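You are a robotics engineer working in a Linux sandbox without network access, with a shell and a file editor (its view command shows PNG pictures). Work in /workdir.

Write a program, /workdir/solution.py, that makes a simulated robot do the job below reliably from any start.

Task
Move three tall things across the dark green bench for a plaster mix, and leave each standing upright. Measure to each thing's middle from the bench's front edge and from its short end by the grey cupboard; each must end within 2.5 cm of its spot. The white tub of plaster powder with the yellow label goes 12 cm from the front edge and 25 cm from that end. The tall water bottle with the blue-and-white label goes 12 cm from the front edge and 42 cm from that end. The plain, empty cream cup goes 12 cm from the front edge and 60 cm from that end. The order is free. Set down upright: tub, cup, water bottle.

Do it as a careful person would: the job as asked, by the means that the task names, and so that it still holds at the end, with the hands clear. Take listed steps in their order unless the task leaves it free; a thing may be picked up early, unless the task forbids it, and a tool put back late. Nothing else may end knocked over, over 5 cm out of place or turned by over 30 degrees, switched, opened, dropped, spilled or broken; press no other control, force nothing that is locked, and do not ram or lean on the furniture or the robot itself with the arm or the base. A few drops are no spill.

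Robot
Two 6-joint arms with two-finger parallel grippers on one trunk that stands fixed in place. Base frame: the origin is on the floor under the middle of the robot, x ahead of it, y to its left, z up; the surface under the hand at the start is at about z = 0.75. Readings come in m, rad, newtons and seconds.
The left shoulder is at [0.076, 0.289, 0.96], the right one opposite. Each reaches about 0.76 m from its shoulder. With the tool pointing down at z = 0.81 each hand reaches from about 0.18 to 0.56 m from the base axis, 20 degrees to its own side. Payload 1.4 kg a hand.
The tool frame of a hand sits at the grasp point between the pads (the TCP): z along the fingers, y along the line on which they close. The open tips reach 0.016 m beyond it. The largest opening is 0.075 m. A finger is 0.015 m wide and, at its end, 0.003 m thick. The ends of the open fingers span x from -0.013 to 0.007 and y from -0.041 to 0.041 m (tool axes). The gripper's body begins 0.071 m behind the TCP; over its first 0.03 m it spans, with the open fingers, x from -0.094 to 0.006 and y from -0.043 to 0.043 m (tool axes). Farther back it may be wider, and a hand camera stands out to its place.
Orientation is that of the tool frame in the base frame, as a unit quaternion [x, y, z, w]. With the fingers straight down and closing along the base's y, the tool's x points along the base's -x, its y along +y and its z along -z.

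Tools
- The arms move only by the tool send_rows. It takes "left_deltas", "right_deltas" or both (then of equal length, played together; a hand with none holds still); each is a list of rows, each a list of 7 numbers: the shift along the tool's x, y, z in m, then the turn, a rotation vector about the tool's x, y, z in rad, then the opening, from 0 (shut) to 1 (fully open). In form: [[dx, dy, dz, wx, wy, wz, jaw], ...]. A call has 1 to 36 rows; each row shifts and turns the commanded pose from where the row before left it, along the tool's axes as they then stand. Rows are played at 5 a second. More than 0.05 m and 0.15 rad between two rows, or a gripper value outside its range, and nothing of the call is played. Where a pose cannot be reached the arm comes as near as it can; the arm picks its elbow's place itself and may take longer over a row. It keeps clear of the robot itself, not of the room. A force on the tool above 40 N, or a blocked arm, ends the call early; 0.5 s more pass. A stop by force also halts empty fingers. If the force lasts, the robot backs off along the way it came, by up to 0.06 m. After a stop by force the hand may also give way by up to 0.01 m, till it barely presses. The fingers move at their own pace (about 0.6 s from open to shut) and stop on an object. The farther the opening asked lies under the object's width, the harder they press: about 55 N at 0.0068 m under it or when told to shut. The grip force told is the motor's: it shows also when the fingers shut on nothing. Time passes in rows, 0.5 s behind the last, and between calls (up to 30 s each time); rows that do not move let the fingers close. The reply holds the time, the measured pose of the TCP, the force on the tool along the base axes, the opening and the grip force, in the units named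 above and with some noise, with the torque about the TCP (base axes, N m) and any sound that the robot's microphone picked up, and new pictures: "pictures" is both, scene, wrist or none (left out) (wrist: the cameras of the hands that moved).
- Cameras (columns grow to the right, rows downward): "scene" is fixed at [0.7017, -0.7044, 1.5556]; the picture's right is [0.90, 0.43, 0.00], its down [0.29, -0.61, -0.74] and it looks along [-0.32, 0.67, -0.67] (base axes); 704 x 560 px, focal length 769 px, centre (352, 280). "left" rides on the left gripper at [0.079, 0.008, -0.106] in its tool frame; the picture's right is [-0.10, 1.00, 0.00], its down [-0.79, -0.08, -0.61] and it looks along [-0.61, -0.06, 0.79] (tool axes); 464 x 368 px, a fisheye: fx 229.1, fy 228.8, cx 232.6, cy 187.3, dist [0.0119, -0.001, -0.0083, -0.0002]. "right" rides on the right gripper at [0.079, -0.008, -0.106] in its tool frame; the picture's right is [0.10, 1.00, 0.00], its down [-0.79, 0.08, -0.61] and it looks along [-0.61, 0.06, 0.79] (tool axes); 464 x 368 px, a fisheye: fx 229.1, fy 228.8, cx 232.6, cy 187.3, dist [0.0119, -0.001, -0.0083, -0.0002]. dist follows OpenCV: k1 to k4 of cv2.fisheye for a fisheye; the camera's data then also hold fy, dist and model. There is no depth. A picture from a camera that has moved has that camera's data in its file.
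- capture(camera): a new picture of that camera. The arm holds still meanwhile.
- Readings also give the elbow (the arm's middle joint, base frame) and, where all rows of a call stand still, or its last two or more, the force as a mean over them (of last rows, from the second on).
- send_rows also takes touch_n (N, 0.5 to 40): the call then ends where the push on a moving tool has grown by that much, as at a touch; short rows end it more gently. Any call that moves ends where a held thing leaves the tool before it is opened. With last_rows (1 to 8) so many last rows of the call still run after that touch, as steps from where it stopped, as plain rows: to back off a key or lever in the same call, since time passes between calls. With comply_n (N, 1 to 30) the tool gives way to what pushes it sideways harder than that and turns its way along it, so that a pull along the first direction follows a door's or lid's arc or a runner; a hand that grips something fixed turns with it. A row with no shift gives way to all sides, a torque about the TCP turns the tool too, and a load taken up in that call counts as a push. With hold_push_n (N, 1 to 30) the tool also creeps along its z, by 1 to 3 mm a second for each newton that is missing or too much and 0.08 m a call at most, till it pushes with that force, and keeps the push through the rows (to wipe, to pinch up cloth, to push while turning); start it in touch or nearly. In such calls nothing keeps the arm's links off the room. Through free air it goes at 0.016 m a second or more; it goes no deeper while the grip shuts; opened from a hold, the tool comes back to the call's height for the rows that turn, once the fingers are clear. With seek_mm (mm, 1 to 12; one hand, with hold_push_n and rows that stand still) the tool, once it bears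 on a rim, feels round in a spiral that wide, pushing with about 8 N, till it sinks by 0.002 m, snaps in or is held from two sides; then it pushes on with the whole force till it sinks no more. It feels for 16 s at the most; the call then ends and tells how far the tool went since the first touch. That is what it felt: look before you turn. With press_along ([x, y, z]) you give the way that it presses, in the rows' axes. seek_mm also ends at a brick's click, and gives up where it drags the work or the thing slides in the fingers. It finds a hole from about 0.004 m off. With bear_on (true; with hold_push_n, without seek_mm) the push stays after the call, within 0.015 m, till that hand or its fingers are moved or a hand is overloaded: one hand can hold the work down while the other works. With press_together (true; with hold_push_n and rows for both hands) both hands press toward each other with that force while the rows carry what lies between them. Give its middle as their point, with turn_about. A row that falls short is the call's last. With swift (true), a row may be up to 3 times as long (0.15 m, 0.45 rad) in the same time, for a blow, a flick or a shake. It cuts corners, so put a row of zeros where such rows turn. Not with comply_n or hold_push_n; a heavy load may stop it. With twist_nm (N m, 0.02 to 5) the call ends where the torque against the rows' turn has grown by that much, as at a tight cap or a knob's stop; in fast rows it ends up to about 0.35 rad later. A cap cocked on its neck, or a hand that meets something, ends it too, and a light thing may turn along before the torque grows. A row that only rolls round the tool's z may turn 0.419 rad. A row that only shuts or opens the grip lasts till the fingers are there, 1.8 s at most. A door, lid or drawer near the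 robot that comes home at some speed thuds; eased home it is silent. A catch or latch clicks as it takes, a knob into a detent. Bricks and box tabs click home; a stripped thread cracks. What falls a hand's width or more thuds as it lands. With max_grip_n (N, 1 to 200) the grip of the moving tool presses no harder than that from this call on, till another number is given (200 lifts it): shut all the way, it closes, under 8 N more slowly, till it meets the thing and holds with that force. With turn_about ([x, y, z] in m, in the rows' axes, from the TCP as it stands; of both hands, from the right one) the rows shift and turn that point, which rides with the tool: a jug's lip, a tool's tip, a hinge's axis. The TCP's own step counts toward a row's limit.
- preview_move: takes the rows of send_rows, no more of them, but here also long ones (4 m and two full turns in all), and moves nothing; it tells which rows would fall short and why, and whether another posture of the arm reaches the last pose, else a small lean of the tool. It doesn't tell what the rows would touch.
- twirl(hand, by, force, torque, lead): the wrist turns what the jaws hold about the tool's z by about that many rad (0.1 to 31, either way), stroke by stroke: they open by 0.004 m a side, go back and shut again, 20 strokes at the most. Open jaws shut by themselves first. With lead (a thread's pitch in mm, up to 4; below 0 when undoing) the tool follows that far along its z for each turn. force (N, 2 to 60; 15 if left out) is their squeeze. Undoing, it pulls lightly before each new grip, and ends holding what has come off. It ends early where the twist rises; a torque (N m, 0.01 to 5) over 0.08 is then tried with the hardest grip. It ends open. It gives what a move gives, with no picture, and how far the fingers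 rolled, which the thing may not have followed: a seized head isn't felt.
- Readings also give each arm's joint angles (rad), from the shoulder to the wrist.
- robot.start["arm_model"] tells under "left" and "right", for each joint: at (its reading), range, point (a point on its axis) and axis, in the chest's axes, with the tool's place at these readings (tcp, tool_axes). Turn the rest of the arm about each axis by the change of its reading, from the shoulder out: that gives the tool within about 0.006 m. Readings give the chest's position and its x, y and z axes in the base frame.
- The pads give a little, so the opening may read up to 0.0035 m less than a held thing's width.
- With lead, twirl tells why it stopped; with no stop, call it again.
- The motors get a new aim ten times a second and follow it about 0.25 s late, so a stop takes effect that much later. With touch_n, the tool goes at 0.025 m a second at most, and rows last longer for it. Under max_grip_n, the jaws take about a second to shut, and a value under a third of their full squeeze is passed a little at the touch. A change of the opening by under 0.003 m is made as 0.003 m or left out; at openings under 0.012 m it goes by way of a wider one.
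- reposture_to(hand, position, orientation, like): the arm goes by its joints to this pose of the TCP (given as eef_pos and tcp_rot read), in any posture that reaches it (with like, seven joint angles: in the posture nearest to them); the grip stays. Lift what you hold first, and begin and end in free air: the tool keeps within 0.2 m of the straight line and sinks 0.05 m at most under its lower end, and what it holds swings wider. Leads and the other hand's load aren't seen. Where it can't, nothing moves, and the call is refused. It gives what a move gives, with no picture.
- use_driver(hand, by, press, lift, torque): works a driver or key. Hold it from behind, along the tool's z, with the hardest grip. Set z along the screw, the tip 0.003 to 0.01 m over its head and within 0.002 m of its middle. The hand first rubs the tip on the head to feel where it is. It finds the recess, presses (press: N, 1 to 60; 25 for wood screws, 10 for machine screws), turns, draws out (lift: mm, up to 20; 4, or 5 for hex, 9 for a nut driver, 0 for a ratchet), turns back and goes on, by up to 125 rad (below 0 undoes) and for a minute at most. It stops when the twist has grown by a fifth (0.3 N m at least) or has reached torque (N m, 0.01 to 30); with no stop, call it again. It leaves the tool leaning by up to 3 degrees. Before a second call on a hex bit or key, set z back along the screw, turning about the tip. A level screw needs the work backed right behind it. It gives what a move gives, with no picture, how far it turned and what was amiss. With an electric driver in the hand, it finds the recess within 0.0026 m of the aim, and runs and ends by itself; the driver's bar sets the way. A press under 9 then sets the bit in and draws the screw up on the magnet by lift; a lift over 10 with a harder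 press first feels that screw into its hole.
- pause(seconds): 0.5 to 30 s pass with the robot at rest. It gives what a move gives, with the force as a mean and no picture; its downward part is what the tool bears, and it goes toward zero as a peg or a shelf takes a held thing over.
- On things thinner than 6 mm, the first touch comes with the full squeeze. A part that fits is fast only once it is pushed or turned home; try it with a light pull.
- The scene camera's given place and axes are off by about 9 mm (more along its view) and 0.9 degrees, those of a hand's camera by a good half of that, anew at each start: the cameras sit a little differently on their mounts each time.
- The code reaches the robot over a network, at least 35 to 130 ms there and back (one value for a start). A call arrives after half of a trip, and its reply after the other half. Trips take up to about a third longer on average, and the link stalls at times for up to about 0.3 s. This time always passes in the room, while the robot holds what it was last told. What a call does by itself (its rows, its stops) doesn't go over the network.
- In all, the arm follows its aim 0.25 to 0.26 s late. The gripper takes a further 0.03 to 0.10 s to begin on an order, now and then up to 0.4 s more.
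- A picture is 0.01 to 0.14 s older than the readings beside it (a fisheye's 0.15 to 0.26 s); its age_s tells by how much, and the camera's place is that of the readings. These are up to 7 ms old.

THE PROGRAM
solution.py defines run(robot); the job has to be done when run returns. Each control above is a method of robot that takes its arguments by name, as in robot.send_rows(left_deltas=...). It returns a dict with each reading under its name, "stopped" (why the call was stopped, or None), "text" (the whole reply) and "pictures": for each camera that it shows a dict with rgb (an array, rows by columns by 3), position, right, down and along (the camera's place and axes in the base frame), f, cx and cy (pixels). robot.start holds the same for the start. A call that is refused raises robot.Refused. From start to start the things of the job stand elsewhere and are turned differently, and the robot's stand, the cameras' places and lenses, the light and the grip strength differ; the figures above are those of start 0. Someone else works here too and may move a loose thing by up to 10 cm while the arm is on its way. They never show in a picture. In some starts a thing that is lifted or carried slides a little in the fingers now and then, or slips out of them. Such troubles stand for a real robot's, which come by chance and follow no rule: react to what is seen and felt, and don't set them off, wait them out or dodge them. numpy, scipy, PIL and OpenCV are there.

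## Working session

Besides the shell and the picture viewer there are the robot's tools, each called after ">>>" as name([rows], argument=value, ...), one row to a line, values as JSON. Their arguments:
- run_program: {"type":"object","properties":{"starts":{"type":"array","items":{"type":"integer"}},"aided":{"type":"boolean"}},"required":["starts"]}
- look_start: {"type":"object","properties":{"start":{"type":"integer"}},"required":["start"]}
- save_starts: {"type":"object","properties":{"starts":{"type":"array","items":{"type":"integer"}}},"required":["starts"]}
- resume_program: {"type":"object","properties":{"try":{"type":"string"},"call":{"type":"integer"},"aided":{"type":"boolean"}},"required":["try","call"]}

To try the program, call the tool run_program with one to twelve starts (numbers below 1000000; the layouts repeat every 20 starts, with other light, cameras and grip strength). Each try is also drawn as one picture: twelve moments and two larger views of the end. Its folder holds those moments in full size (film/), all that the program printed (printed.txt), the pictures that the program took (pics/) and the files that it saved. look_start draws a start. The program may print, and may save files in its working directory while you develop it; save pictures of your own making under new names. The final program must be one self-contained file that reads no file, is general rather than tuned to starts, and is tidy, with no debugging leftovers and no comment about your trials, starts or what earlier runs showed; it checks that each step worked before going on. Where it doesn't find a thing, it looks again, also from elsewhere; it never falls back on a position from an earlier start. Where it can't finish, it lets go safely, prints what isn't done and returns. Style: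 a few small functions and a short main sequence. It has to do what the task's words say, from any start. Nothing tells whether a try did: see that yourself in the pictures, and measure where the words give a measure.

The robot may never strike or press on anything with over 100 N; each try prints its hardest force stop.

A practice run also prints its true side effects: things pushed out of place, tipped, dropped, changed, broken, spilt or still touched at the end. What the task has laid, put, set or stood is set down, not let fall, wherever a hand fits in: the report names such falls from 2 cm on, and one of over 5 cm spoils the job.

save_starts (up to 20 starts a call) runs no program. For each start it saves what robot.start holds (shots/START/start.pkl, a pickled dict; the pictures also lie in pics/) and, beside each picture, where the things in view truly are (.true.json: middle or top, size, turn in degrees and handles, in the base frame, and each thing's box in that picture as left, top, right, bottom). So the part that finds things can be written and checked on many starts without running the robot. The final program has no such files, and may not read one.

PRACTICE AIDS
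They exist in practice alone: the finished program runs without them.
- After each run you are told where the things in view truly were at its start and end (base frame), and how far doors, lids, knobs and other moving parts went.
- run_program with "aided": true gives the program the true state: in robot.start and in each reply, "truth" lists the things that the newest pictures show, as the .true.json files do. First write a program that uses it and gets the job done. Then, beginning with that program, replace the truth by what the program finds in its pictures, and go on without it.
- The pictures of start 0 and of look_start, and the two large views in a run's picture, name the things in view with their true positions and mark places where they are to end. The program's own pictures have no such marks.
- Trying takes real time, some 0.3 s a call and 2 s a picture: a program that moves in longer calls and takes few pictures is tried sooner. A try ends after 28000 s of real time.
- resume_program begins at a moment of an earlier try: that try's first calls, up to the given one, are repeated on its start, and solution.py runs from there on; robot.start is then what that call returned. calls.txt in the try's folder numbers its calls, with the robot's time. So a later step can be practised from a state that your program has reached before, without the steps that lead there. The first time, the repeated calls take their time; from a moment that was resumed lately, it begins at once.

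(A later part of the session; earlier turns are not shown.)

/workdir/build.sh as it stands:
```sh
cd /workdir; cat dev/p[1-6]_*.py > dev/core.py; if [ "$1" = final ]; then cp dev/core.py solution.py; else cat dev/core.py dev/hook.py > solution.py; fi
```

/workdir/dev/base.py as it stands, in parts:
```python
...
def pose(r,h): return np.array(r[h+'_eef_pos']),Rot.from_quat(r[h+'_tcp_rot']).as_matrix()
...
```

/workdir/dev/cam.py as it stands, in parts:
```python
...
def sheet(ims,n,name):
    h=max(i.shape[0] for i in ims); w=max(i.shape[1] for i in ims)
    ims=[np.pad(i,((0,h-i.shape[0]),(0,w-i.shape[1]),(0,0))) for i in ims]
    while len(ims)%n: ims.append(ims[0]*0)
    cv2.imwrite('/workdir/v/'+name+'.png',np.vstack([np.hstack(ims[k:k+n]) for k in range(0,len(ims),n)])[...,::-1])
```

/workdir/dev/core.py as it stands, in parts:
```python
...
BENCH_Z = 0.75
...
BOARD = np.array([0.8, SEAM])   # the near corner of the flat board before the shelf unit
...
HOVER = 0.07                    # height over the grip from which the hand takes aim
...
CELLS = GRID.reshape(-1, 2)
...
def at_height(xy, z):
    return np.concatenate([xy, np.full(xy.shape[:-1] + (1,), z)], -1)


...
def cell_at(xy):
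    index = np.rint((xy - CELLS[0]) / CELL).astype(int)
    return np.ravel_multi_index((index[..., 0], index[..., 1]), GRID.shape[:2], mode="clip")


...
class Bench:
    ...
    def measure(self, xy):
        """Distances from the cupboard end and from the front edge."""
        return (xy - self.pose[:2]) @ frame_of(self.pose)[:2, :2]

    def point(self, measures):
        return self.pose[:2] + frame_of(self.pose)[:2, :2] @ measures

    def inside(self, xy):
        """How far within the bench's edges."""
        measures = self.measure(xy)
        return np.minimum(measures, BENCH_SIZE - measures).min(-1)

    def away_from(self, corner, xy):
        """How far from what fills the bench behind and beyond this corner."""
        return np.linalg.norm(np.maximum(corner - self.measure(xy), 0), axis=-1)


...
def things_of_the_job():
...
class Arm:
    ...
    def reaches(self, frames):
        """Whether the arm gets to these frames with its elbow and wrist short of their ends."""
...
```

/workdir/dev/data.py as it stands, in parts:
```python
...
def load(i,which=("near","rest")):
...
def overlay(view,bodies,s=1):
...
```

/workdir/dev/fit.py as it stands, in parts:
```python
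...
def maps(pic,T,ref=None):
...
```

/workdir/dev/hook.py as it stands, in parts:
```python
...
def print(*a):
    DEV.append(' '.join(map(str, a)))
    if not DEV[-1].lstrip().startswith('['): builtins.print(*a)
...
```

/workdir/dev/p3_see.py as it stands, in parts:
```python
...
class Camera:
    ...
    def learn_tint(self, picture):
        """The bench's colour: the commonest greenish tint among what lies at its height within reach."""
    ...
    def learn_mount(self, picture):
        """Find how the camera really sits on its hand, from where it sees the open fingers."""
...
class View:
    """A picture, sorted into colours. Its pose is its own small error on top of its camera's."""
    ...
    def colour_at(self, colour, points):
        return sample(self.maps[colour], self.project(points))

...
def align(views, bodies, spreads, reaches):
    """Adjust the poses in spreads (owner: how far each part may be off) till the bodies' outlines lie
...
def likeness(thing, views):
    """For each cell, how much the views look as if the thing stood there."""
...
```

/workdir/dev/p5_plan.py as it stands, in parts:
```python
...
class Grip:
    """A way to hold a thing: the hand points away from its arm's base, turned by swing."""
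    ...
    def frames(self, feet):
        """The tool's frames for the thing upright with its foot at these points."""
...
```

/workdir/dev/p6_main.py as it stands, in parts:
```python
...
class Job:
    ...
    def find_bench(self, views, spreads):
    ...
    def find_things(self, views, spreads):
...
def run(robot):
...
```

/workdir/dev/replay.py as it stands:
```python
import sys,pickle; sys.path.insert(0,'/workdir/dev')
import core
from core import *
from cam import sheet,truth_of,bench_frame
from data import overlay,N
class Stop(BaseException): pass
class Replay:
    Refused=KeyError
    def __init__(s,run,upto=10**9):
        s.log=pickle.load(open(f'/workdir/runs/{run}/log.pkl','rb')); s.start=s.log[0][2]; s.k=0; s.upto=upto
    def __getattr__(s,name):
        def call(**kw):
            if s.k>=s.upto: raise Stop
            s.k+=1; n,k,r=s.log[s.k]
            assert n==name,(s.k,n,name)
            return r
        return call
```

View /workdir/runs/016_start24/film.png

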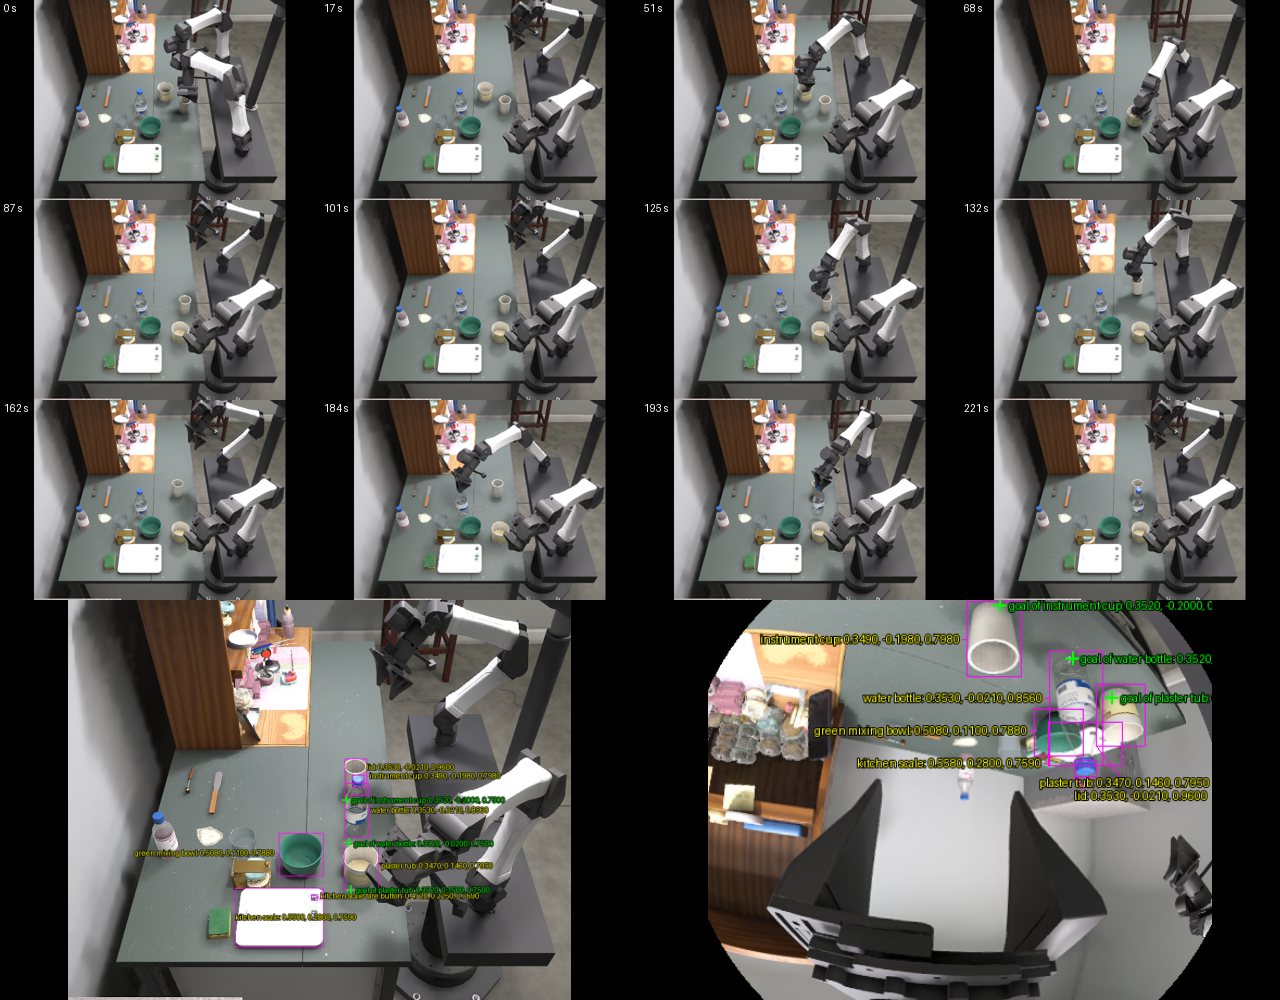

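```bash
cd /workdir && ls runs/016_start24 runs/016_start24/pics | head -30; ls runs/016_start24/pics | tail -20; tail -22 runs/016_start24/calls.txt | cut -c1-150; cat t9.py; cat t14.py
```

```text
runs/016_start24:
calls.txt
film
film.png
pics
printed.txt
solution.py

runs/016_start24/pics:
000_left.json
000_left.png
000_right.json
000_right.png
000_scene.json
000_scene.png
002_left.json
002_left.png
004_right.json
004_right.png
007_left.json
007_left.png
009_left.json
009_left.png
012_left.json
012_left.png
014_right.json
014_right.png
016_right.json
016_right.png
019_right.json
164_scene.json
164_scene.png
165_left.json
165_left.png
167_right.json
167_right.png
176_left.json
176_left.png
178_left.json
178_left.png
181_left.json
181_left.png
183_right.json
183_right.png
185_right.json
185_right.png
187_right.json
187_right.png
188_scene.json
188_scene.png
148 192.9 s capture
149 194.3 s send_rows
150 194.4 s capture
151 198.3 s send_rows
152 200.1 s send_rows
153 201.8 s send_rows
154 203.6 s send_rows
155 204.8 s send_rows
156 207.6 s send_rows
157 209.6 s send_rows
158 209.7 s capture
159 211.7 s send_rows
160 211.7 s capture
161 214.3 s send_rows
162 214.4 s capture
163 216.6 s send_rows
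164 216.8 s capture
165 219.0 s send_rows
166 219.1 s capture
167 221.3 s send_rows
168 221.3 s capture
169 221.4 s capture
import sys,time; sys.path.insert(0,'dev')
from data import *
import core
L=[]
_a=core.align
def al(*a): r=_a(*a); L.append([int(v) for v in r.values()]); return r
core.align=al
which=sys.argv[1].split(',')
for i in (map(int,sys.argv[2:]) if sys.argv[2:] else range(20)):
    job,views,T=load(i,which); t=time.time(); L.clear()
    sp={o:o.spread for v in views for o in (v,v.camera)}
    try:
        job.find_bench(views,sp); job.find_things(views,sp)
    except Mishap as m: print(i,m,L[-1]); continue
    o,u,v=bench_frame(T['workbench'])
    print(i,round(time.time()-t),((job.bench.pose[:2]-o[:2])*1000).round(),(np.degrees(job.bench.pose[5])-T['workbench']['yaw']).round(1),*[((job.bench.measure(t.pose[:2])-[(T[N[t.name]]['centre']-o)@u,(T[N[t.name]]['centre']-o)@v])*1000).round() for t in job.things],L[-1],[l[0] for l in L[1:-1]])
import sys; sys.path.insert(0,'dev')
from replay import *
ims=[]
for a in sys.argv[1:]:
    if 'start' in a: r=Replay(a); continue
    n,kw,rep=r.log[int(a)]; p=rep['pictures'][kw['camera']]['rgb']; ims.append(cv2.resize(p,(464,368),interpolation=cv2.INTER_AREA))
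    if kw['camera']!='scene': print(a,p[160:200,200:260].reshape(-1,3).min(0))
sheet(ims,4,'a')
```

```bash
cd /workdir && sh build.sh && cat dev/replay.py dev/data.py
```

```text
import sys,pickle; sys.path.insert(0,'/workdir/dev')
import core
from core import *
from cam import sheet,truth_of,bench_frame
from data import overlay,N
class Stop(BaseException): pass
class Replay:
    Refused=KeyError
    def __init__(s,run,upto=10**9):
        s.log=pickle.load(open(f'/workdir/runs/{run}/log.pkl','rb')); s.start=s.log[0][2]; s.k=0; s.upto=upto
    def __getattr__(s,name):
        def call(**kw):
            if s.k>=s.upto: raise Stop
            s.k+=1; n,k,r=s.log[s.k]
            assert n==name,(s.k,n,name)
            return r
        return call
import sys,glob,pickle; sys.path.insert(0,'/workdir/dev')
from core import *
from cam import truth_of,bench_frame,sheet
N={'tub': 'plaster tub', 'cup': 'instrument cup', 'bottle': 'water bottle'}
class R: pass
def load(i,which=("near","rest")):
    log=pickle.load(open(glob.glob(f'/workdir/runs/00[34]_start{i}/log.pkl')[0],'rb'))
    r=R(); r.start=log[0][2]; job=Job(r); T=truth_of(i)
    caps=[(kw['camera'],rep['pictures'][kw['camera']]) for n,kw,rep in log if n=='capture']
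    job.scene.learn_tint(r.start['pictures']['scene'])
    for a,(n,p) in zip(job.arms,caps[:2]):
        a.camera.learn_tint(p); a.camera.learn_mount(p)
    cams={'scene':job.scene,**{a.hand:a.camera for a in job.arms}}
    names=["far","near","rest"]*2+['scene']
    views=[View(cams[n],p) for (n,p),l in zip(caps[2:],names) if l in which or l=='scene']
    return job,views,T
def overlay(view,bodies,s=1):
    im=cv2.resize(view.picture['rgb'],None,fx=s,fy=s,interpolation=cv2.INTER_CUBIC)
    for b in bodies:
        f=frame_of(b.pose); eye=(np.linalg.inv(f)@view.frame())[:3,3]
        for c,o in b.outlines(eye):
            for x,y in view.project(o[0],f):
                if abs(x)<2000 and abs(y)<2000: cv2.circle(im,(int(round((x+.5)*s-.5)),int(round((y+.5)*s-.5))),1 if s>1 else 0,(255,0,0),-1)
    return im
```

>>> run_program(starts=[24,28], aided=true)

```text
start 24: the program ran to its end; ended at 216 s after 173 calls; force stops 0; side effects: none; picture: runs/017_start24/film.png
truly, at the start (base frame, m): plaster tub middle [0.426, -0.168, 0.795], turned 3.0 degrees; workbench top [0.595, -0.34, 0.75], turned -90.0 degrees; instrument cup middle [0.311, -0.058, 0.798], turned -60.0 degrees; water bottle middle [0.565, -0.014, 0.856], turned -128.0 degrees; lid middle [0.565, -0.014, 0.96], turned -128.0 degrees; green mixing bowl middle [0.508, 0.11, 0.788], turned -90.0 degrees; kitchen scale tare button middle [0.472, 0.225, 0.769], slid to -0.0 (shut 0.0, open 0.002); articulator upper arm middle [0.629, 0.16, 0.804], turned to -0.0 degrees (shut 0.0, open 115.0); kitchen scale middle [0.558, 0.28, 0.759], turned -90.0 degrees; brass hinge articulator middle [0.643, 0.16, 0.785], turned -90.0 degrees; water beaker middle [0.668, 0.08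, 0.798], turned -90.0 degrees
truly, at the end (base frame, m): plaster tub middle [0.347, 0.146, 0.795], turned 41.0 degrees; workbench top [0.595, -0.34, 0.75], turned -90.0 degrees; instrument cup middle [0.348, -0.198, 0.798], turned -86.0 degrees; water bottle middle [0.35, -0.023, 0.856], turned -113.0 degrees; lid middle [0.35, -0.023, 0.96], turned -113.0 degrees; kitchen scale tare button middle [0.472, 0.225, 0.769], slid to -0.0 (shut 0.0, open 0.002); kitchen scale middle [0.558, 0.28, 0.759], turned -90.0 degrees; green mixing bowl middle [0.508, 0.11, 0.788], turned -90.0 degrees
truly, parts that move: kitchen scale tare button slides from 0 (shut) to 2 (open) mm: -0 at the start, -0 to -0 on the way, -0 at the end; articulator upper arm turns from 0 (shut) to 115 (open) degrees: -0 at the start, -0 to -0 on the way, -0 at the end; top bench drawer unit drawer slides from 0 (shut) to 495 (open) mm: 0 at the start, 0 to 0 on the way, 0 at the end; second bench drawer unit drawer slides from 0 (shut) to 495 (open) mm: 0 at the start, 0 to 0 on the way, 0 at the end
Giving up: there is no clear way to move anything.
The tub stands 0.5 cm from its spot.
The bottle stands 0.5 cm from its spot.
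Not done: the cup is not known to stand on its spot.

start 28: the program ran to its end; ended at 277 s after 215 calls; force stops 0; side effects: none; picture: runs/017_start28/film.png
truly, at the start (base frame, m): plaster tub middle [0.44, -0.365, 0.795], turned -34.0 degrees; workbench top [0.545, -0.39, 0.75], turned -90.0 degrees; instrument cup middle [0.293, -0.128, 0.798], turned 144.0 degrees; water bottle middle [0.478, -0.137, 0.856], turned -78.0 degrees; lid middle [0.478, -0.137, 0.96], turned -78.0 degrees; green mixing bowl middle [0.474, 0.06, 0.788], turned -90.0 degrees; kitchen scale tare button middle [0.438, 0.175, 0.769], slid to -0.0 (shut 0.0, open 0.002); articulator upper arm middle [0.595, 0.11, 0.804], turned to -0.0 degrees (shut 0.0, open 115.0); kitchen scale middle [0.524, 0.23, 0.759], turned -90.0 degrees; brass hinge articulator middle [0.609, 0.11, 0.785], turned -90.0 degrees; water beaker middle [0.634, 0.03, 0.798], turned -90.0 degrees
truly, at the end (base frame, m): plaster tub middle [0.305, 0.098, 0.795], turned 37.0 degrees; workbench top [0.545, -0.39, 0.75], turned -90.0 degrees; instrument cup middle [0.296, -0.245, 0.798], turned 117.0 degrees; water bottle middle [0.296, -0.07, 0.856], turned -74.0 degrees; lid middle [0.296, -0.07, 0.96], turned -74.0 degrees; kitchen scale tare button middle [0.438, 0.175, 0.769], slid to -0.0 (shut 0.0, open 0.002); kitchen scale middle [0.524, 0.23, 0.759], turned -90.0 degrees
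truly, parts that move: kitchen scale tare button slides from 0 (shut) to 2 (open) mm: -0 at the start, -0 to -0 on the way, -0 at the end; articulator upper arm turns from 0 (shut) to 115 (open) degrees: -0 at the start, -0 to -0 on the way, -0 at the end
Starting over: something on the bench seems to have been moved.
The tub stands 0.6 cm from its spot.
The bottle stands 0.4 cm from its spot.
The cup stands 0.4 cm from its spot.
```

```bash
cd /workdir && grep -E "survey|plan|Start|Giv" runs/017_start24/dev.txt runs/017_start28/dev.txt | cut -c1-260
cat > t23.py <<'E'
# last survey of a logged run: candidates of each thing
import sys; sys.path.insert(0,'dev')
from replay import *
r=Replay(sys.argv[1]); job=Job(r)
caps=[(i,kw['camera'],rep['pictures'][kw['camera']]) for i,(n,kw,rep) in enumerate(r.log) if n=='capture']
job.scene.learn_tint(r.start['pictures']['scene'])
for a,(i,n,p) in zip(job.arms,caps[:2]): a.camera.learn_tint(p); a.camera.learn_mount(p)
cams={'scene':job.scene,**{a.hand:a.camera for a in job.arms}}
_a=core.align
def al(views,bodies,sp,re):
    s=_a(views,bodies,sp,re)
    if len(bodies)==1 and isinstance(bodies[0],Thing): print('   cand',bodies[0].name,bodies[0].pose[:2].round(3),s[bodies[0],0], round(likeness(bodies[0],views)[cell_at(bodies[0].pose[:2])],2))
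    return s
core.align=al
for c in (caps[2:9],caps[-7:]):
    views=[View(cams[n],p) for i,n,p in c]
    sp={o:o.spread for v in views for o in (v,v.camera)}
    job.find_bench(views,sp); job.find_things(views,sp)
    print([(t.name,t.pose[:2].round(3)) for t in job.things])
sheet([cv2.resize(overlay(v,job.things),(464,368)) for v in views],4,'a')
for k in ('pale','bench','yellow'):
    sheet([cv2.resize(np.dstack([np.nan_to_num(v.maps[k])*255]*3).astype(np.uint8),(464,368)) for v in views],4,k)
for v in views:
    t=job.things[2]; print(v.camera.name,[round(float(likeness(t,[v])[cell_at(p)]),2) for p in (t.pose[:2],job.bench.point(t.spot))])
E
python3 t23.py 017_start24
```

```text
runs/017_start24/dev.txt:[17] survey 6.7s bench [0.2247 0.4028] -89.4 [('tub', [570.3, 196.7], [1.0, 2.5]), ('bottle', [415.6, 337.9], [1.7, 4.6]), ('cup', [459.1, 81.8], [0.0, 2.5])]
runs/017_start24/dev.txt:[17] plan 15.3s tub right tilt 20.0 swing 0.0 side 1 cost 0.53 [ 0.427  -0.1655] [0.3471 0.154 ] 17
runs/017_start24/dev.txt:[68] survey 5.4s bench [0.225  0.4028] -89.5 [('tub', [254.4, 118.3], [-1.6, 3.3]), ('bottle', [415.2, 337.8], [1.2, 4.3]), ('cup', [459.0, 81.7], [-0.6, 2.5])]
runs/017_start24/dev.txt:[68] plan 4.5s cup right tilt 20.0 swing 0.0 side -1 cost 0.24 [ 0.3104 -0.0555] [ 0.3498 -0.1963] 8
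runs/017_start24/dev.txt:[123] survey 6.2s bench [0.2253 0.4024] -89.5 [('tub', [254.0, 118.4], [-1.0, 3.5]), ('bottle', [415.5, 337.6], [1.6, 3.9]), ('cup', [598.4, 119.4], [1.9, 3.1])]
runs/017_start24/dev.txt:[123] plan 0.5s bottle right tilt 45.0 swing 0.0 side 0 cost 0.42 [ 0.5666 -0.0101] [ 0.349  -0.0165] 12
runs/017_start24/dev.txt:[173] survey 5.1s bench [0.2247 0.4029] -89.6 [('tub', [255.1, 118.6], [-2.0, 2.6]), ('bottle', [424.5, 121.6], [-0.8, 2.2]), ('cup', [343.6, 666.8], [545.9, 261.8])]
runs/017_start24/dev.txt:Giving up: there is no clear way to move anything.
runs/017_start28/dev.txt:[17] survey 6.7s bench [0.1841 0.3543] -90.1 [('tub', [718.9, 261.0], [3.4, -0.2]), ('bottle', [490.7, 299.9], [4.8, -0.1]), ('cup', [481.4, 113.9], [3.8, 0.7])]
runs/017_start28/dev.txt:[17] plan 15.5s cup right tilt 20.0 swing 0.0 side -1 cost 0.25 [ 0.2968 -0.1273] [ 0.3026 -0.2459] 7
runs/017_start28/dev.txt:[63] survey 7.1s bench [0.1833 0.3534] -90.1 [('tub', [718.1, 260.6], [3.0, -0.0]), ('bottle', [490.2, 299.9], [4.6, -0.2]), ('cup', [598.0, 117.4], [4.0, 0.2])]
runs/017_start28/dev.txt:[63] plan 4.2s tub right tilt 30.0 swing 25.0 side 1 cost 1.65 [ 0.443 -0.365] [0.303  0.1032] 24
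runs/017_start28/dev.txt:[121] survey 6.1s bench [0.1851 0.3528] -90.3 [('tub', [252.1, 125.1], [4.1, 2.2]), ('bottle', [488.6, 300.0], [4.9, -0.1]), ('cup', [597.1, 117.4], [3.7, 0.2])]
runs/017_start28/dev.txt:[121] plan 0.6s bottle right tilt 45.0 swing 0.0 side 0 cost 0.39 [ 0.4829 -0.1371] [ 0.3032 -0.0677] 10
runs/017_start28/dev.txt:Starting over: something on the bench seems to have been moved.
runs/017_start28/dev.txt:[164] survey 5.1s bench [0.1849 0.3531] -90.2 [('tub', [252.1, 125.1], [3.9, 2.5]), ('bottle', [454.8, 209.0], [4.0, 0.4]), ('cup', [597.3, 117.4], [3.7, 0.3])]
runs/017_start28/dev.txt:[164] plan 0.6s bottle left tilt 45.0 swing 0.0 side 0 cost 0.28 [ 0.392  -0.1026] [ 0.3031 -0.0674] 5
runs/017_start28/dev.txt:[215] survey 5.4s bench [0.1848 0.3529] -90.3 [('tub', [252.5, 125.1], [3.7, 1.8]), ('bottle', [422.2, 116.7], [3.5, 0.2]), ('cup', [597.7, 117.2], [3.1, -0.3])]
   cand tub [ 0.428 -0.165] 242 13.89
   cand tub [0.634 0.167] 55 6.87
   cand tub [ 0.537 -0.438] 55 13.81
   cand bottle [ 0.566 -0.009] 176 5.02
   cand bottle [ 0.483 -0.543] 56 1.98
   cand bottle [ 0.474 -0.511] 62 1.94
   cand cup [ 0.312 -0.055] 242 7.02
   cand cup [0.895 0.065] 174 6.02
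   cand cup [0.531 0.237] 17 2.53
[('tub', array([ 0.427, -0.166])), ('bottle', array([ 0.567, -0.009])), ('cup', array([ 0.311, -0.055]))]
   cand tub [0.346 0.147] 175 11.85
   cand tub [0.632 0.168] 60 7.15
   cand tub [ 0.544 -0.373] 27 6.49
   cand bottle [ 0.351 -0.018] 208 6.73
   cand bottle [ 0.477 -0.525] 73 2.19
   cand bottle [ 0.473 -0.509] 68 1.89
   cand cup [0.895 0.064] 171 6.46
   cand cup [ 0.351 -0.194] 165 5.45
   cand cup [ 0.943 -0.399] 54 2.96
[('tub', array([0.345, 0.149])), ('bottle', array([ 0.349, -0.021])), ('cup', array([0.894, 0.064]))]
left [1.0, 1.13]
left [1.01, 0.71]
left [1.05, 0.78]
right [0.87, 1.14]
right [0.92, 0.02]
right [0.89, 1.18]
scene [1.06, 0.89]
```

View /workdir/v/a.png

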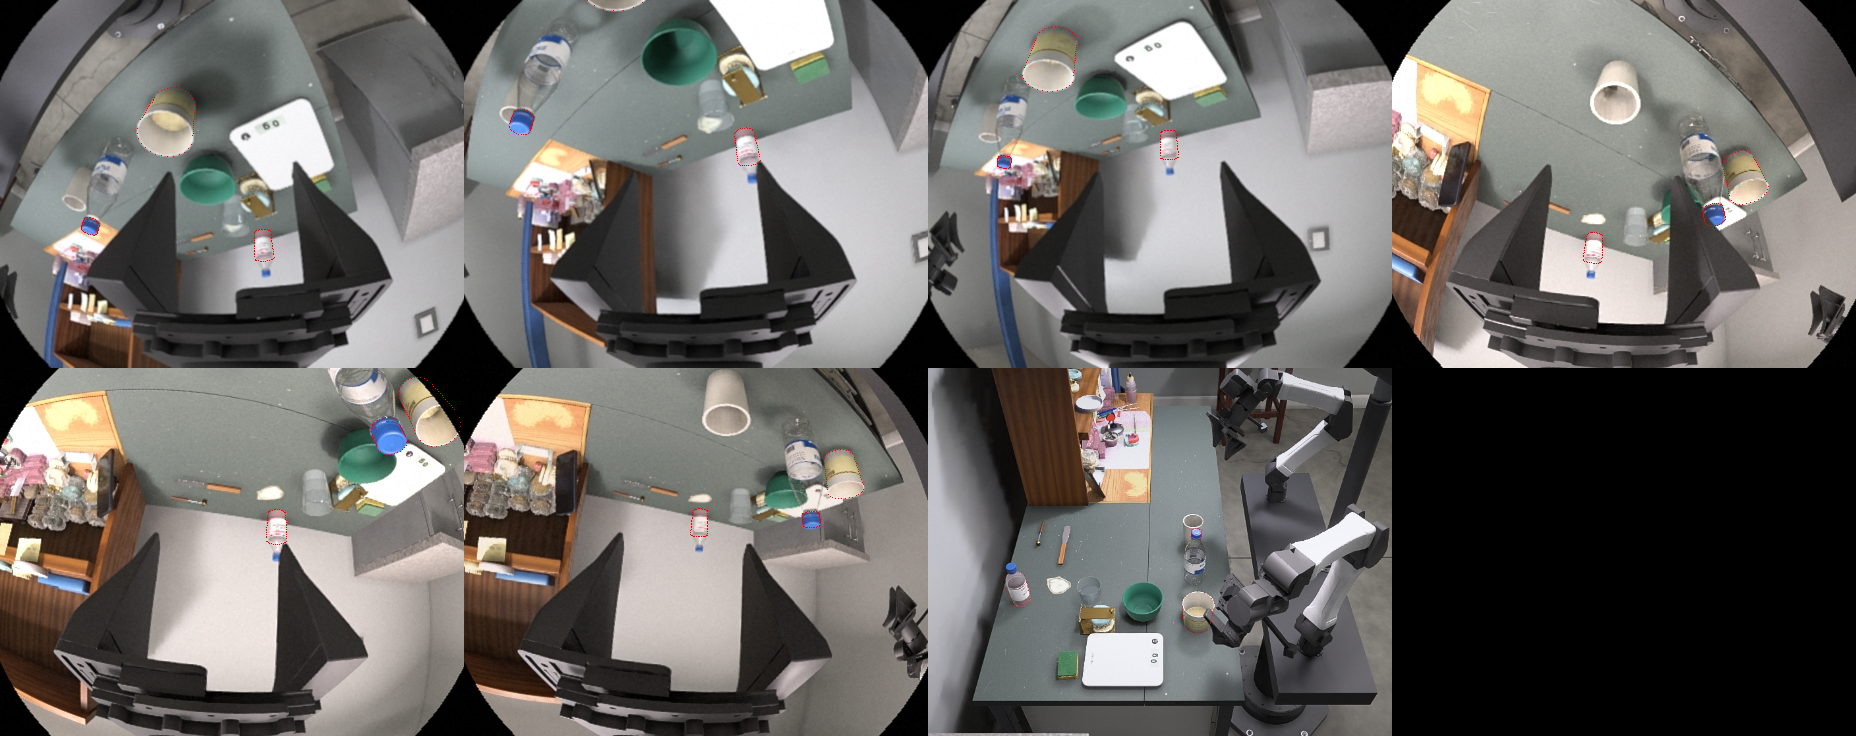

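```bash
cd /workdir && nproc && ls runs/*/log.pkl | sed 's/_start.*//' | sort | uniq -c; cat runs/016_start28/pics/002_left.json; cat > t24.py <<'E'
# margins between the true candidate and the best false one, over first and last surveys of logged runs
import sys,glob,json,os; sys.path.insert(0,'dev')
os.environ['OMP_NUM_THREADS']='1'; os.environ['OPENBLAS_NUM_THREADS']='1'
from replay import *
from PIL import Image
cv2.setNumThreads(1)
def caps_of(run):
    out=[]
    for j in sorted(glob.glob(f'runs/{run}/pics/*.json')):
        if j.endswith('.true.json'): continue
        p=json.load(open(j)); p['rgb']=np.array(Image.open(j[:-5]+'.png').convert('RGB'))
        out.append((os.path.basename(j)[4:-5],p))
    return out
def one(run):
    class R: pass
    caps=caps_of(run); r=R(); start=pickle.load(open(f"shots/{run.split('start')[1]}/start.pkl",'rb')); r.start=start
    job=Job(r); caps=caps[3:]
    job.scene.learn_tint(r.start['pictures']['scene'])
    for a,(n,p) in zip(job.arms,caps[:2]): a.camera.learn_tint(p); a.camera.learn_mount(p)
    cams={'scene':job.scene,**{a.hand:a.camera for a in job.arms}}
    names=[n for n,p in caps]; pat=['left']*3+['right']*3+['scene']
    idx=[i for i in range(len(names)) if names[i:i+7]==pat]
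    out=[]
    for i in idx:
        views=[View(cams[n],p) for n,p in caps[i:i+7]]
        sp={o:o.spread for v in views for o in (v,v.camera)}
        job.find_bench(views,sp)
        out.append(pickle.dumps(([(v.camera,v.picture,v.pose) for v in views],job.bench)))
        job.find_things(views,sp)
    pickle.dump(out,open(f'sv/{run}.pkl','wb'))
    return run,len(idx)
if __name__=='__main__':
    os.makedirs('sv',exist_ok=True)
    from multiprocessing import Pool
    for x in Pool(int(sys.argv[1])).imap(one,sys.argv[2:]): print(x)
E
ls shots
```

```text
2
      1 runs/002
     10 runs/003
     10 runs/004
      2 runs/005
      2 runs/006
      6 runs/008
      5 runs/011
      8 runs/012
      5 runs/013
      2 runs/014
      2 runs/015
      2 runs/017
{"position": [0.2099, 0.3504, 1.1198], "right": [0.4979, 0.867, 0.0206], "down": [0.5376, -0.3272, 0.7771], "along": [0.6805, -0.3759, -0.6291], "f": 229.1, "cx": 232.6, "cy": 187.3, "fy": 228.8, "dist": [0.0119, -0.001, -0.0083, -0.0002], "model": "fisheye", "age_s": 0.233}0
1
10
11
12
13
14
15
16
17
18
19
2
3
4
5
6
7
8
9
```

>>> save_starts(starts=[20,21,22,23,24,25,26,27,28,29,30,31])

```text
shots/20: start.pkl, pics/000_scene.true.json, pics/000_right.true.json, pics/000_left.true.json
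shots/21: start.pkl, pics/000_scene.true.json, pics/000_right.true.json, pics/000_left.true.json
shots/22: start.pkl, pics/000_scene.true.json, pics/000_right.true.json, pics/000_left.true.json
shots/23: start.pkl, pics/000_scene.true.json, pics/000_right.true.json, pics/000_left.true.json
shots/24: start.pkl, pics/000_scene.true.json, pics/000_right.true.json, pics/000_left.true.json
shots/25: start.pkl, pics/000_scene.true.json, pics/000_right.true.json, pics/000_left.true.json
shots/26: start.pkl, pics/000_scene.true.json, pics/000_right.true.json, pics/000_left.true.json
shots/27: start.pkl, pics/000_scene.true.json, pics/000_right.true.json, pics/000_left.true.json
shots/28: start.pkl, pics/000_scene.true.json, pics/000_right.true.json, pics/000_left.true.json
shots/29: start.pkl, pics/000_scene.true.json, pics/000_right.true.json, pics/000_left.true.json
shots/30: start.pkl, pics/000_scene.true.json, pics/000_right.true.json, pics/000_left.true.json
shots/31: start.pkl, pics/000_scene.true.json, pics/000_right.true.json, pics/000_left.true.json
```

```bash
cd /workdir && ls -d runs/01[123]_*; timeout 570 python3 t24.py 2 $(cd runs; ls -d 016_*) 012_start13 012_start15 012_start16 013_start17 013_start18 013_start19 011_start12 011_start14
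```

```text
runs/011_start0
runs/011_start11
runs/011_start12
runs/011_start14
runs/011_start2
runs/012_start10
runs/012_start13
runs/012_start15
runs/012_start16
runs/012_start4
runs/012_start6
runs/012_start7
runs/012_start9
runs/013_start0
runs/013_start12
runs/013_start16
runs/013_start3
runs/013_start9
('016_start20', 4)
('016_start21', 4)
('016_start22', 5)
('016_start23', 4)
('016_start24', 4)
('016_start25', 4)
('016_start26', 4)
('016_start27', 6)
('016_start28', 5)
('016_start29', 4)
('016_start30', 4)
('016_start31', 4)
('012_start13', 4)
('012_start15', 4)
('012_start16', 5)
('013_start17', 0)
('013_start18', 0)
('013_start19', 0)
('011_start12', 6)
('011_start14', 7)
```

```bash
cd /workdir && ls -d runs/014* runs/015*; rm sv/013_*; timeout 300 python3 t24.py 2 $(cd runs; ls -d 014_* 015_start18); cat > t25.py <<'E'
import sys,glob,os; sys.path.insert(0,'dev')
os.environ['OMP_NUM_THREADS']='1'; os.environ['OPENBLAS_NUM_THREADS']='1'
from replay import *
cv2.setNumThreads(1)
def load(blob):
    vs,bench=pickle.loads(blob); views=[]
    for cam,p,pose in vs:
        v=View(cam,p); v.pose=pose; views.append(v)
    return views,bench
def one(f):
    blobs=pickle.load(open(f,'rb')); lines=[]
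    for k in (0,-1):
        views,bench=load(blobs[k])
        allowed=(bench.inside(CELLS)>0.02)&(bench.away_from(BOARD,CELLS)>0.02)
        s=f'{f[3:-4]} {k:2d}'
        for t in things_of_the_job():
            score,fits=np.where(allowed,likeness(t,views),0),[]
            for _ in range(3):
                cell=score.argmax(); g=replace(t,pose=np.r_[CELLS[cell],BENCH_Z,0,0,0])
                sup=align(views,[g],{g:(0.02,0.02,0,0,0,0)},(10,6,4))[g,0]
                fits.append((score[cell]*sup,score[cell],sup,g.pose)); score[np.linalg.norm(CELLS-CELLS[cell],axis=1)<0.06]=0
            fits.sort(key=lambda x:-x[0]); t.pose=fits[0][3]
            allowed&=np.linalg.norm(CELLS-t.pose[:2],axis=1)>t.radius+0.02
            far=lambda p:min(np.hypot(p[0]-.06,p[1]-y) for y in (.3,-.3))
            s+=f' | {t.name} x{fits[0][0]/max(fits[1][0],1):.1f} '+' '.join(f'({100*bench.measure(p[:2])[0]:.0f},{100*bench.measure(p[:2])[1]:.0f} r{100*far(p):.0f} {a:.1f}*{b})' for _,a,b,p in fits[:2])
        lines.append(s)
    return '\n'.join(lines)
if __name__=='__main__':
    from multiprocessing import Pool
    for x in Pool(2).imap(one,sorted(glob.glob('sv/*.pkl'))): print(x)
E
timeout 270 python3 t25.py
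```

```text
runs/014_start17
runs/014_start7
runs/015_start18
runs/015_start19
('014_start17', 4)
('014_start7', 4)
('015_start18', 8)
011_start12  0 | tub x2.6 (67,46 r45 17.0*283) (67,46 r45 6.4*287) | bottle x5.0 (42,44 r64 4.0*138) (36,46 r69 1.8*64) | cup x10.5 (37,20 r52 9.0*287) (17,39 r78 4.5*55)
011_start12 -1 | tub x11.4 (24,13 r52 12.3*248) (24,53 r84 5.2*51) | bottle x60.0 (42,13 r44 4.8*236) (35,46 r70 0.5*41) | cup x8.3 (60,12 r37 8.7*254) (17,37 r76 5.9*45)
011_start14  0 | tub x2.9 (70,42 r40 16.3*302) (70,42 r40 5.7*297) | bottle x14.0 (43,61 r72 2.7*102) (35,46 r71 0.5*41) | cup x9.2 (52,23 r47 9.6*259) (15,39 r79 5.5*49)
011_start14 -1 | tub x10.3 (25,13 r52 13.0*241) (16,39 r80 5.8*52) | bottle x80.0 (42,13 r44 5.7*207) (35,47 r71 0.4*38) | cup x9.4 (60,12 r37 8.7*240) (15,39 r80 5.6*40)
012_start13  0 | tub x5.8 (60,42 r60 12.4*274) (83,31 r52 9.0*65) | bottle x15.7 (43,50 r71 6.6*311) (91,24 r49 1.8*71) | cup x2.8 (47,19 r41 7.1*225) (34,67 r89 5.6*101)
012_start13 -1 | tub x11.6 (25,12 r35 12.8*223) (80,34 r53 7.5*33) | bottle x9.3 (41,13 r38 6.0*238) (91,24 r49 2.1*73) | cup x1.4 (60,12 r30 5.5*196) (34,67 r88 6.0*129)
012_start15  0 | tub x5.8 (57,36 r54 10.8*174) (84,28 r47 5.4*61) | bottle x6.8 (40,43 r67 4.7*200) (95,25 r48 2.1*66) | cup x2.5 (36,24 r49 6.4*189) (34,67 r87 4.6*105)
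012_start15 -1 | tub x2.6 (25,13 r34 12.6*181) (25,13 r34 4.8*180) | bottle x7.0 (41,13 r42 5.1*192) (95,24 r48 2.1*67) | cup x1.8 (60,12 r31 7.9*224) (34,67 r87 6.5*149)
012_start16  0 | tub x11.7 (52,27 r46 15.7*298) (21,49 r68 6.9*58) | bottle x11.0 (46,50 r69 5.5*208) (89,23 r47 1.7*63) | cup x3.9 (38,15 r42 9.4*270) (34,67 r89 6.8*97)
012_start16 -1 | tub x8.4 (25,12 r36 14.4*231) (20,48 r66 6.9*58) | bottle x11.5 (41,13 r38 6.4*235) (88,23 r47 2.0*66) | cup x1.6 (60,12 r29 7.2*222) (34,67 r89 7.3*134)
014_start17  0 | tub x3.9 (63,21 r38 15.4*220) (64,21 r38 5.6*156) | bottle x20.0 (46,45 r67 6.7*246) (95,25 r50 1.6*50) | cup x2.3 (41,25 r51 7.8*235) (34,67 r87 5.8*137)
014_start17 -1 | tub x6.0 (25,12 r33 12.7*165) (24,44 r62 7.5*47) | bottle x11.2 (42,12 r41 6.5*182) (82,22 r41 1.8*58) | cup x1.1 (60,12 r31 6.6*162) (34,67 r87 6.2*150)
014_start7  0 | tub x8.3 (56,34 r52 12.7*259) (24,55 r74 6.0*66) | bottle x5.1 (47,49 r69 4.2*151) (94,25 r51 2.1*60) | cup x4.6 (41,28 r51 8.0*225) (34,67 r89 4.0*98)
014_start7 -1 | tub x7.2 (25,13 r36 14.0*197) (24,55 r74 6.0*64) | bottle x10.5 (42,13 r38 6.3*227) (87,23 r45 2.0*67) | cup x3.6 (60,12 r29 6.6*191) (34,67 r88 4.0*88)
015_start18  0 | tub x5.7 (71,33 r50 12.9*204) (24,39 r59 7.7*60) | bottle x3.9 (49,43 r63 3.5*132) (86,23 r45 1.7*69) | cup x1.9 (52,16 r36 7.6*234) (34,67 r88 5.8*160)
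015_start18 -1 | tub x6.3 (25,12 r35 13.2*230) (24,39 r58 7.9*61) | bottle x8.2 (42,13 r38 6.1*213) (87,23 r46 2.1*76) | cup x1.3 (59,12 r30 6.2*200) (34,67 r88 6.0*156)
016_start20  0 | tub x11.5 (68,30 r48 14.1*253) (23,42 r60 6.6*47) | bottle x15.2 (46,45 r68 8.3*306) (95,24 r46 2.6*65) | cup x2.5 (40,8 r35 8.5*227) (34,67 r86 7.0*111)
016_start20 -1 | tub x7.7 (24,12 r30 11.5*201) (22,41 r59 7.1*42) | bottle x12.5 (41,13 r39 6.6*271) (92,23 r44 2.2*66) | cup x1.9 (60,12 r33 8.4*225) (34,67 r86 7.4*133)
016_start21  0 | tub x9.6 (53,23 r44 15.3*290) (23,43 r61 7.5*62) | bottle x9.1 (44,38 r61 6.2*249) (91,23 r46 2.4*69) | cup x2.9 (38,14 r42 9.1*264) (34,67 r87 6.2*134)
016_start21 -1 | tub x6.3 (26,12 r33 13.2*213) (23,43 r61 7.8*57) | bottle x8.3 (43,12 r40 6.4*232) (92,24 r47 2.6*69) | cup x1.5 (60,12 r30 7.3*192) (34,67 r87 6.8*141)
016_start22  0 | tub x9.5 (53,34 r61 12.8*257) (84,30 r53 5.5*63) | bottle x10.3 (49,47 r73 7.1*213) (94,22 r48 2.0*73) | cup x6.2 (42,23 r53 7.7*218) (34,67 r91 3.3*82)
016_start22 -1 | tub x12.1 (26,12 r36 12.9*184) (91,28 r53 6.0*33) | bottle x5.5 (42,13 r44 5.6*148) (93,22 r48 2.1*72) | cup x4.4 (60,12 r37 7.6*181) (34,67 r91 3.4*92)
016_start23  0 | tub x7.1 (63,34 r52 12.5*152) (88,29 r48 5.8*46) | bottle x8.6 (48,44 r66 6.8*182) (97,25 r48 2.1*67) | cup x4.5 (45,24 r50 8.0*127) (34,66 r85 3.4*68)
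016_start23 -1 | tub x2.9 (25,12 r31 12.5*163) (26,12 r31 4.4*156) | bottle x8.0 (42,12 r40 6.6*164) (93,24 r45 2.0*69) | cup x3.5 (60,12 r33 7.7*158) (34,67 r86 3.9*89)
016_start24  0 | tub x8.3 (57,20 r39 13.8*242) (24,40 r59 7.2*56) | bottle x5.9 (41,34 r58 5.1*171) (95,25 r49 2.1*70) | cup x1.4 (46,8 r35 7.1*233) (34,67 r87 6.6*171)
016_start24 -1 | tub x5.1 (25,12 r33 12.1*184) (24,40 r59 7.7*57) | bottle x10.9 (42,12 r41 6.1*215) (97,25 r50 2.1*56) | cup x1.1 (34,67 r87 6.9*177) (60,12 r31 5.6*192)
016_start25  0 | tub x6.3 (61,13 r30 11.1*230) (24,40 r60 8.2*50) | bottle x33.4 (45,42 r62 6.4*267) (92,25 r50 1.4*36) | cup x1.5 (47,13 r34 7.9*234) (34,67 r89 7.2*170)
016_start25 -1 | tub x6.5 (24,12 r35 12.4*230) (24,40 r60 8.0*55) | bottle x6.8 (41,12 r38 5.2*217) (90,24 r48 2.4*70) | cup x1.2 (60,12 r29 7.0*229) (34,67 r89 7.4*184)
016_start26  0 | tub x7.5 (50,29 r50 13.2*247) (19,48 r65 6.5*66) | bottle x18.2 (42,49 r72 7.7*303) (91,24 r46 1.9*69) | cup x3.9 (38,18 r45 8.7*255) (34,67 r87 5.3*109)
016_start26 -1 | tub x6.5 (25,12 r32 12.9*219) (19,48 r65 6.7*65) | bottle x11.0 (42,12 r40 6.4*242) (91,23 r46 1.9*74) | cup x1.6 (60,12 r31 7.2*217) (34,67 r87 6.1*156)
016_start27  0 | tub x5.5 (56,34 r52 10.5*213) (24,55 r74 6.6*62) | bottle x8.0 (47,49 r69 5.5*186) (88,23 r46 1.8*70) | cup x4.4 (41,28 r51 6.1*229) (34,67 r89 3.6*88)
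016_start27 -1 | tub x6.4 (25,12 r36 12.7*208) (24,55 r74 6.5*64) | bottle x9.8 (41,13 r39 6.3*225) (89,24 r47 2.1*70) | cup x3.1 (59,12 r29 5.8*196) (34,67 r89 3.7*100)
016_start28  0 | tub x3.2 (72,26 r39 14.5*174) (74,26 r39 7.9*100) | bottle x7.9 (49,30 r45 5.7*181) (86,24 r41 1.9*70) | cup x1.6 (48,11 r29 7.0*182) (34,67 r85 5.4*143)
016_start28 -1 | tub x2.4 (25,12 r32 11.6*176) (25,13 r32 4.6*184) | bottle x9.1 (42,12 r34 7.2*200) (87,25 r43 2.3*70) | cup x1.0 (34,67 r84 6.6*171) (59,12 r25 6.2*176)
016_start29  0 | tub x10.5 (59,26 r49 13.5*172) (84,28 r53 5.7*39) | bottle x12.9 (45,41 r68 6.2*163) (98,24 r54 2.1*38) | cup x1.9 (36,9 r41 8.2*176) (34,67 r92 6.6*115)
016_start29 -1 | tub x10.3 (26,13 r38 13.3*175) (24,44 r68 5.2*43) | bottle x12.8 (42,12 r45 5.0*127) (88,24 r50 1.4*35) | cup x1.5 (59,12 r36 7.7*175) (34,67 r93 6.9*129)
016_start30  0 | tub x9.2 (66,44 r61 13.0*251) (84,29 r48 5.9*60) | bottle x9.1 (47,44 r65 6.8*235) (92,24 r46 2.5*69) | cup x6.4 (47,23 r46 8.8*261) (34,67 r87 4.0*90)
016_start30 -1 | tub x11.6 (26,13 r34 12.7*184) (24,55 r74 5.0*40) | bottle x5.0 (41,13 r41 5.3*163) (94,24 r48 2.4*72) | cup x3.2 (60,12 r31 7.5*221) (34,67 r87 4.2*124)
016_start31  0 | tub x5.7 (62,43 r66 12.1*187) (90,29 r56 7.1*56) | bottle x8.1 (41,44 r72 6.7*213) (94,22 r51 2.5*69) | cup x3.6 (42,22 r52 8.5*194) (34,67 r92 4.8*96)
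016_start31 -1 | tub x8.5 (26,12 r38 13.4*187) (89,29 r55 7.2*41) | bottle x5.6 (42,13 r45 5.7*180) (101,24 r56 2.8*67) | cup x2.5 (60,12 r35 8.6*189) (34,67 r92 5.2*122)
```

```bash
cd /workdir && cat > t26.py <<'E'
import sys,glob,os; sys.path.insert(0,'dev')
from t25 import *
class R: pass
r=R(); r.start=pickle.load(open('shots/24/start.pkl','rb')); job=Job(r); a=job.arms[1]
d=np.arange(0.1,1,0.005); feet=at_height(a.base+d[:,None]*np.array([1,0]),BENCH_Z)
for t in job.things:
    for tilt in t.tilts:
        g=Grip(t,a,np.radians(tilt),0,1 if t.grip[0] else 0); ok=a.reaches(g.frames(feet))&a.reaches(g.frames(feet+(0,0,HOVER)))
        print(t.name,tilt,d[ok].min().round(3),d[ok].max().round(3))
for f in ('016_start24','016_start28','014_start17'):
    views,bench=load(pickle.load(open(f'sv/{f}.pkl','rb'))[-1]); p=bench.point((0.343,0.667))
    z=np.arange(0.09,0.2,0.01)
    print(np.nanmean([v.colour_at('blue',np.c_[np.tile(p,(len(z),1)),BENCH_Z+z][None])[0] for v in views],0).round(2))
E
python3 t26.py
```

```text
tub 20 0.1 0.535
tub 30 0.14 0.575
tub 40 0.205 0.615
tub 50 0.255 0.655
tub 58 0.29 0.68
bottle 45 0.12 0.59
bottle 55 0.145 0.635
bottle 65 0.165 0.68
bottle 75 0.18 0.715
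bottle 85 0.35 0.745
cup 20 0.1 0.535
cup 30 0.145 0.575
cup 40 0.205 0.615
cup 50 0.26 0.655
[0.   0.   0.   0.02 0.2  0.56 1.   0.8  0.2  0.   0.   0.  ]
[0.   0.   0.   0.   0.02 0.61 1.   0.84 0.02 0.   0.   0.  ]
[0.   0.   0.   0.   0.   0.5  1.   0.78 0.01 0.   0.   0.  ]
```

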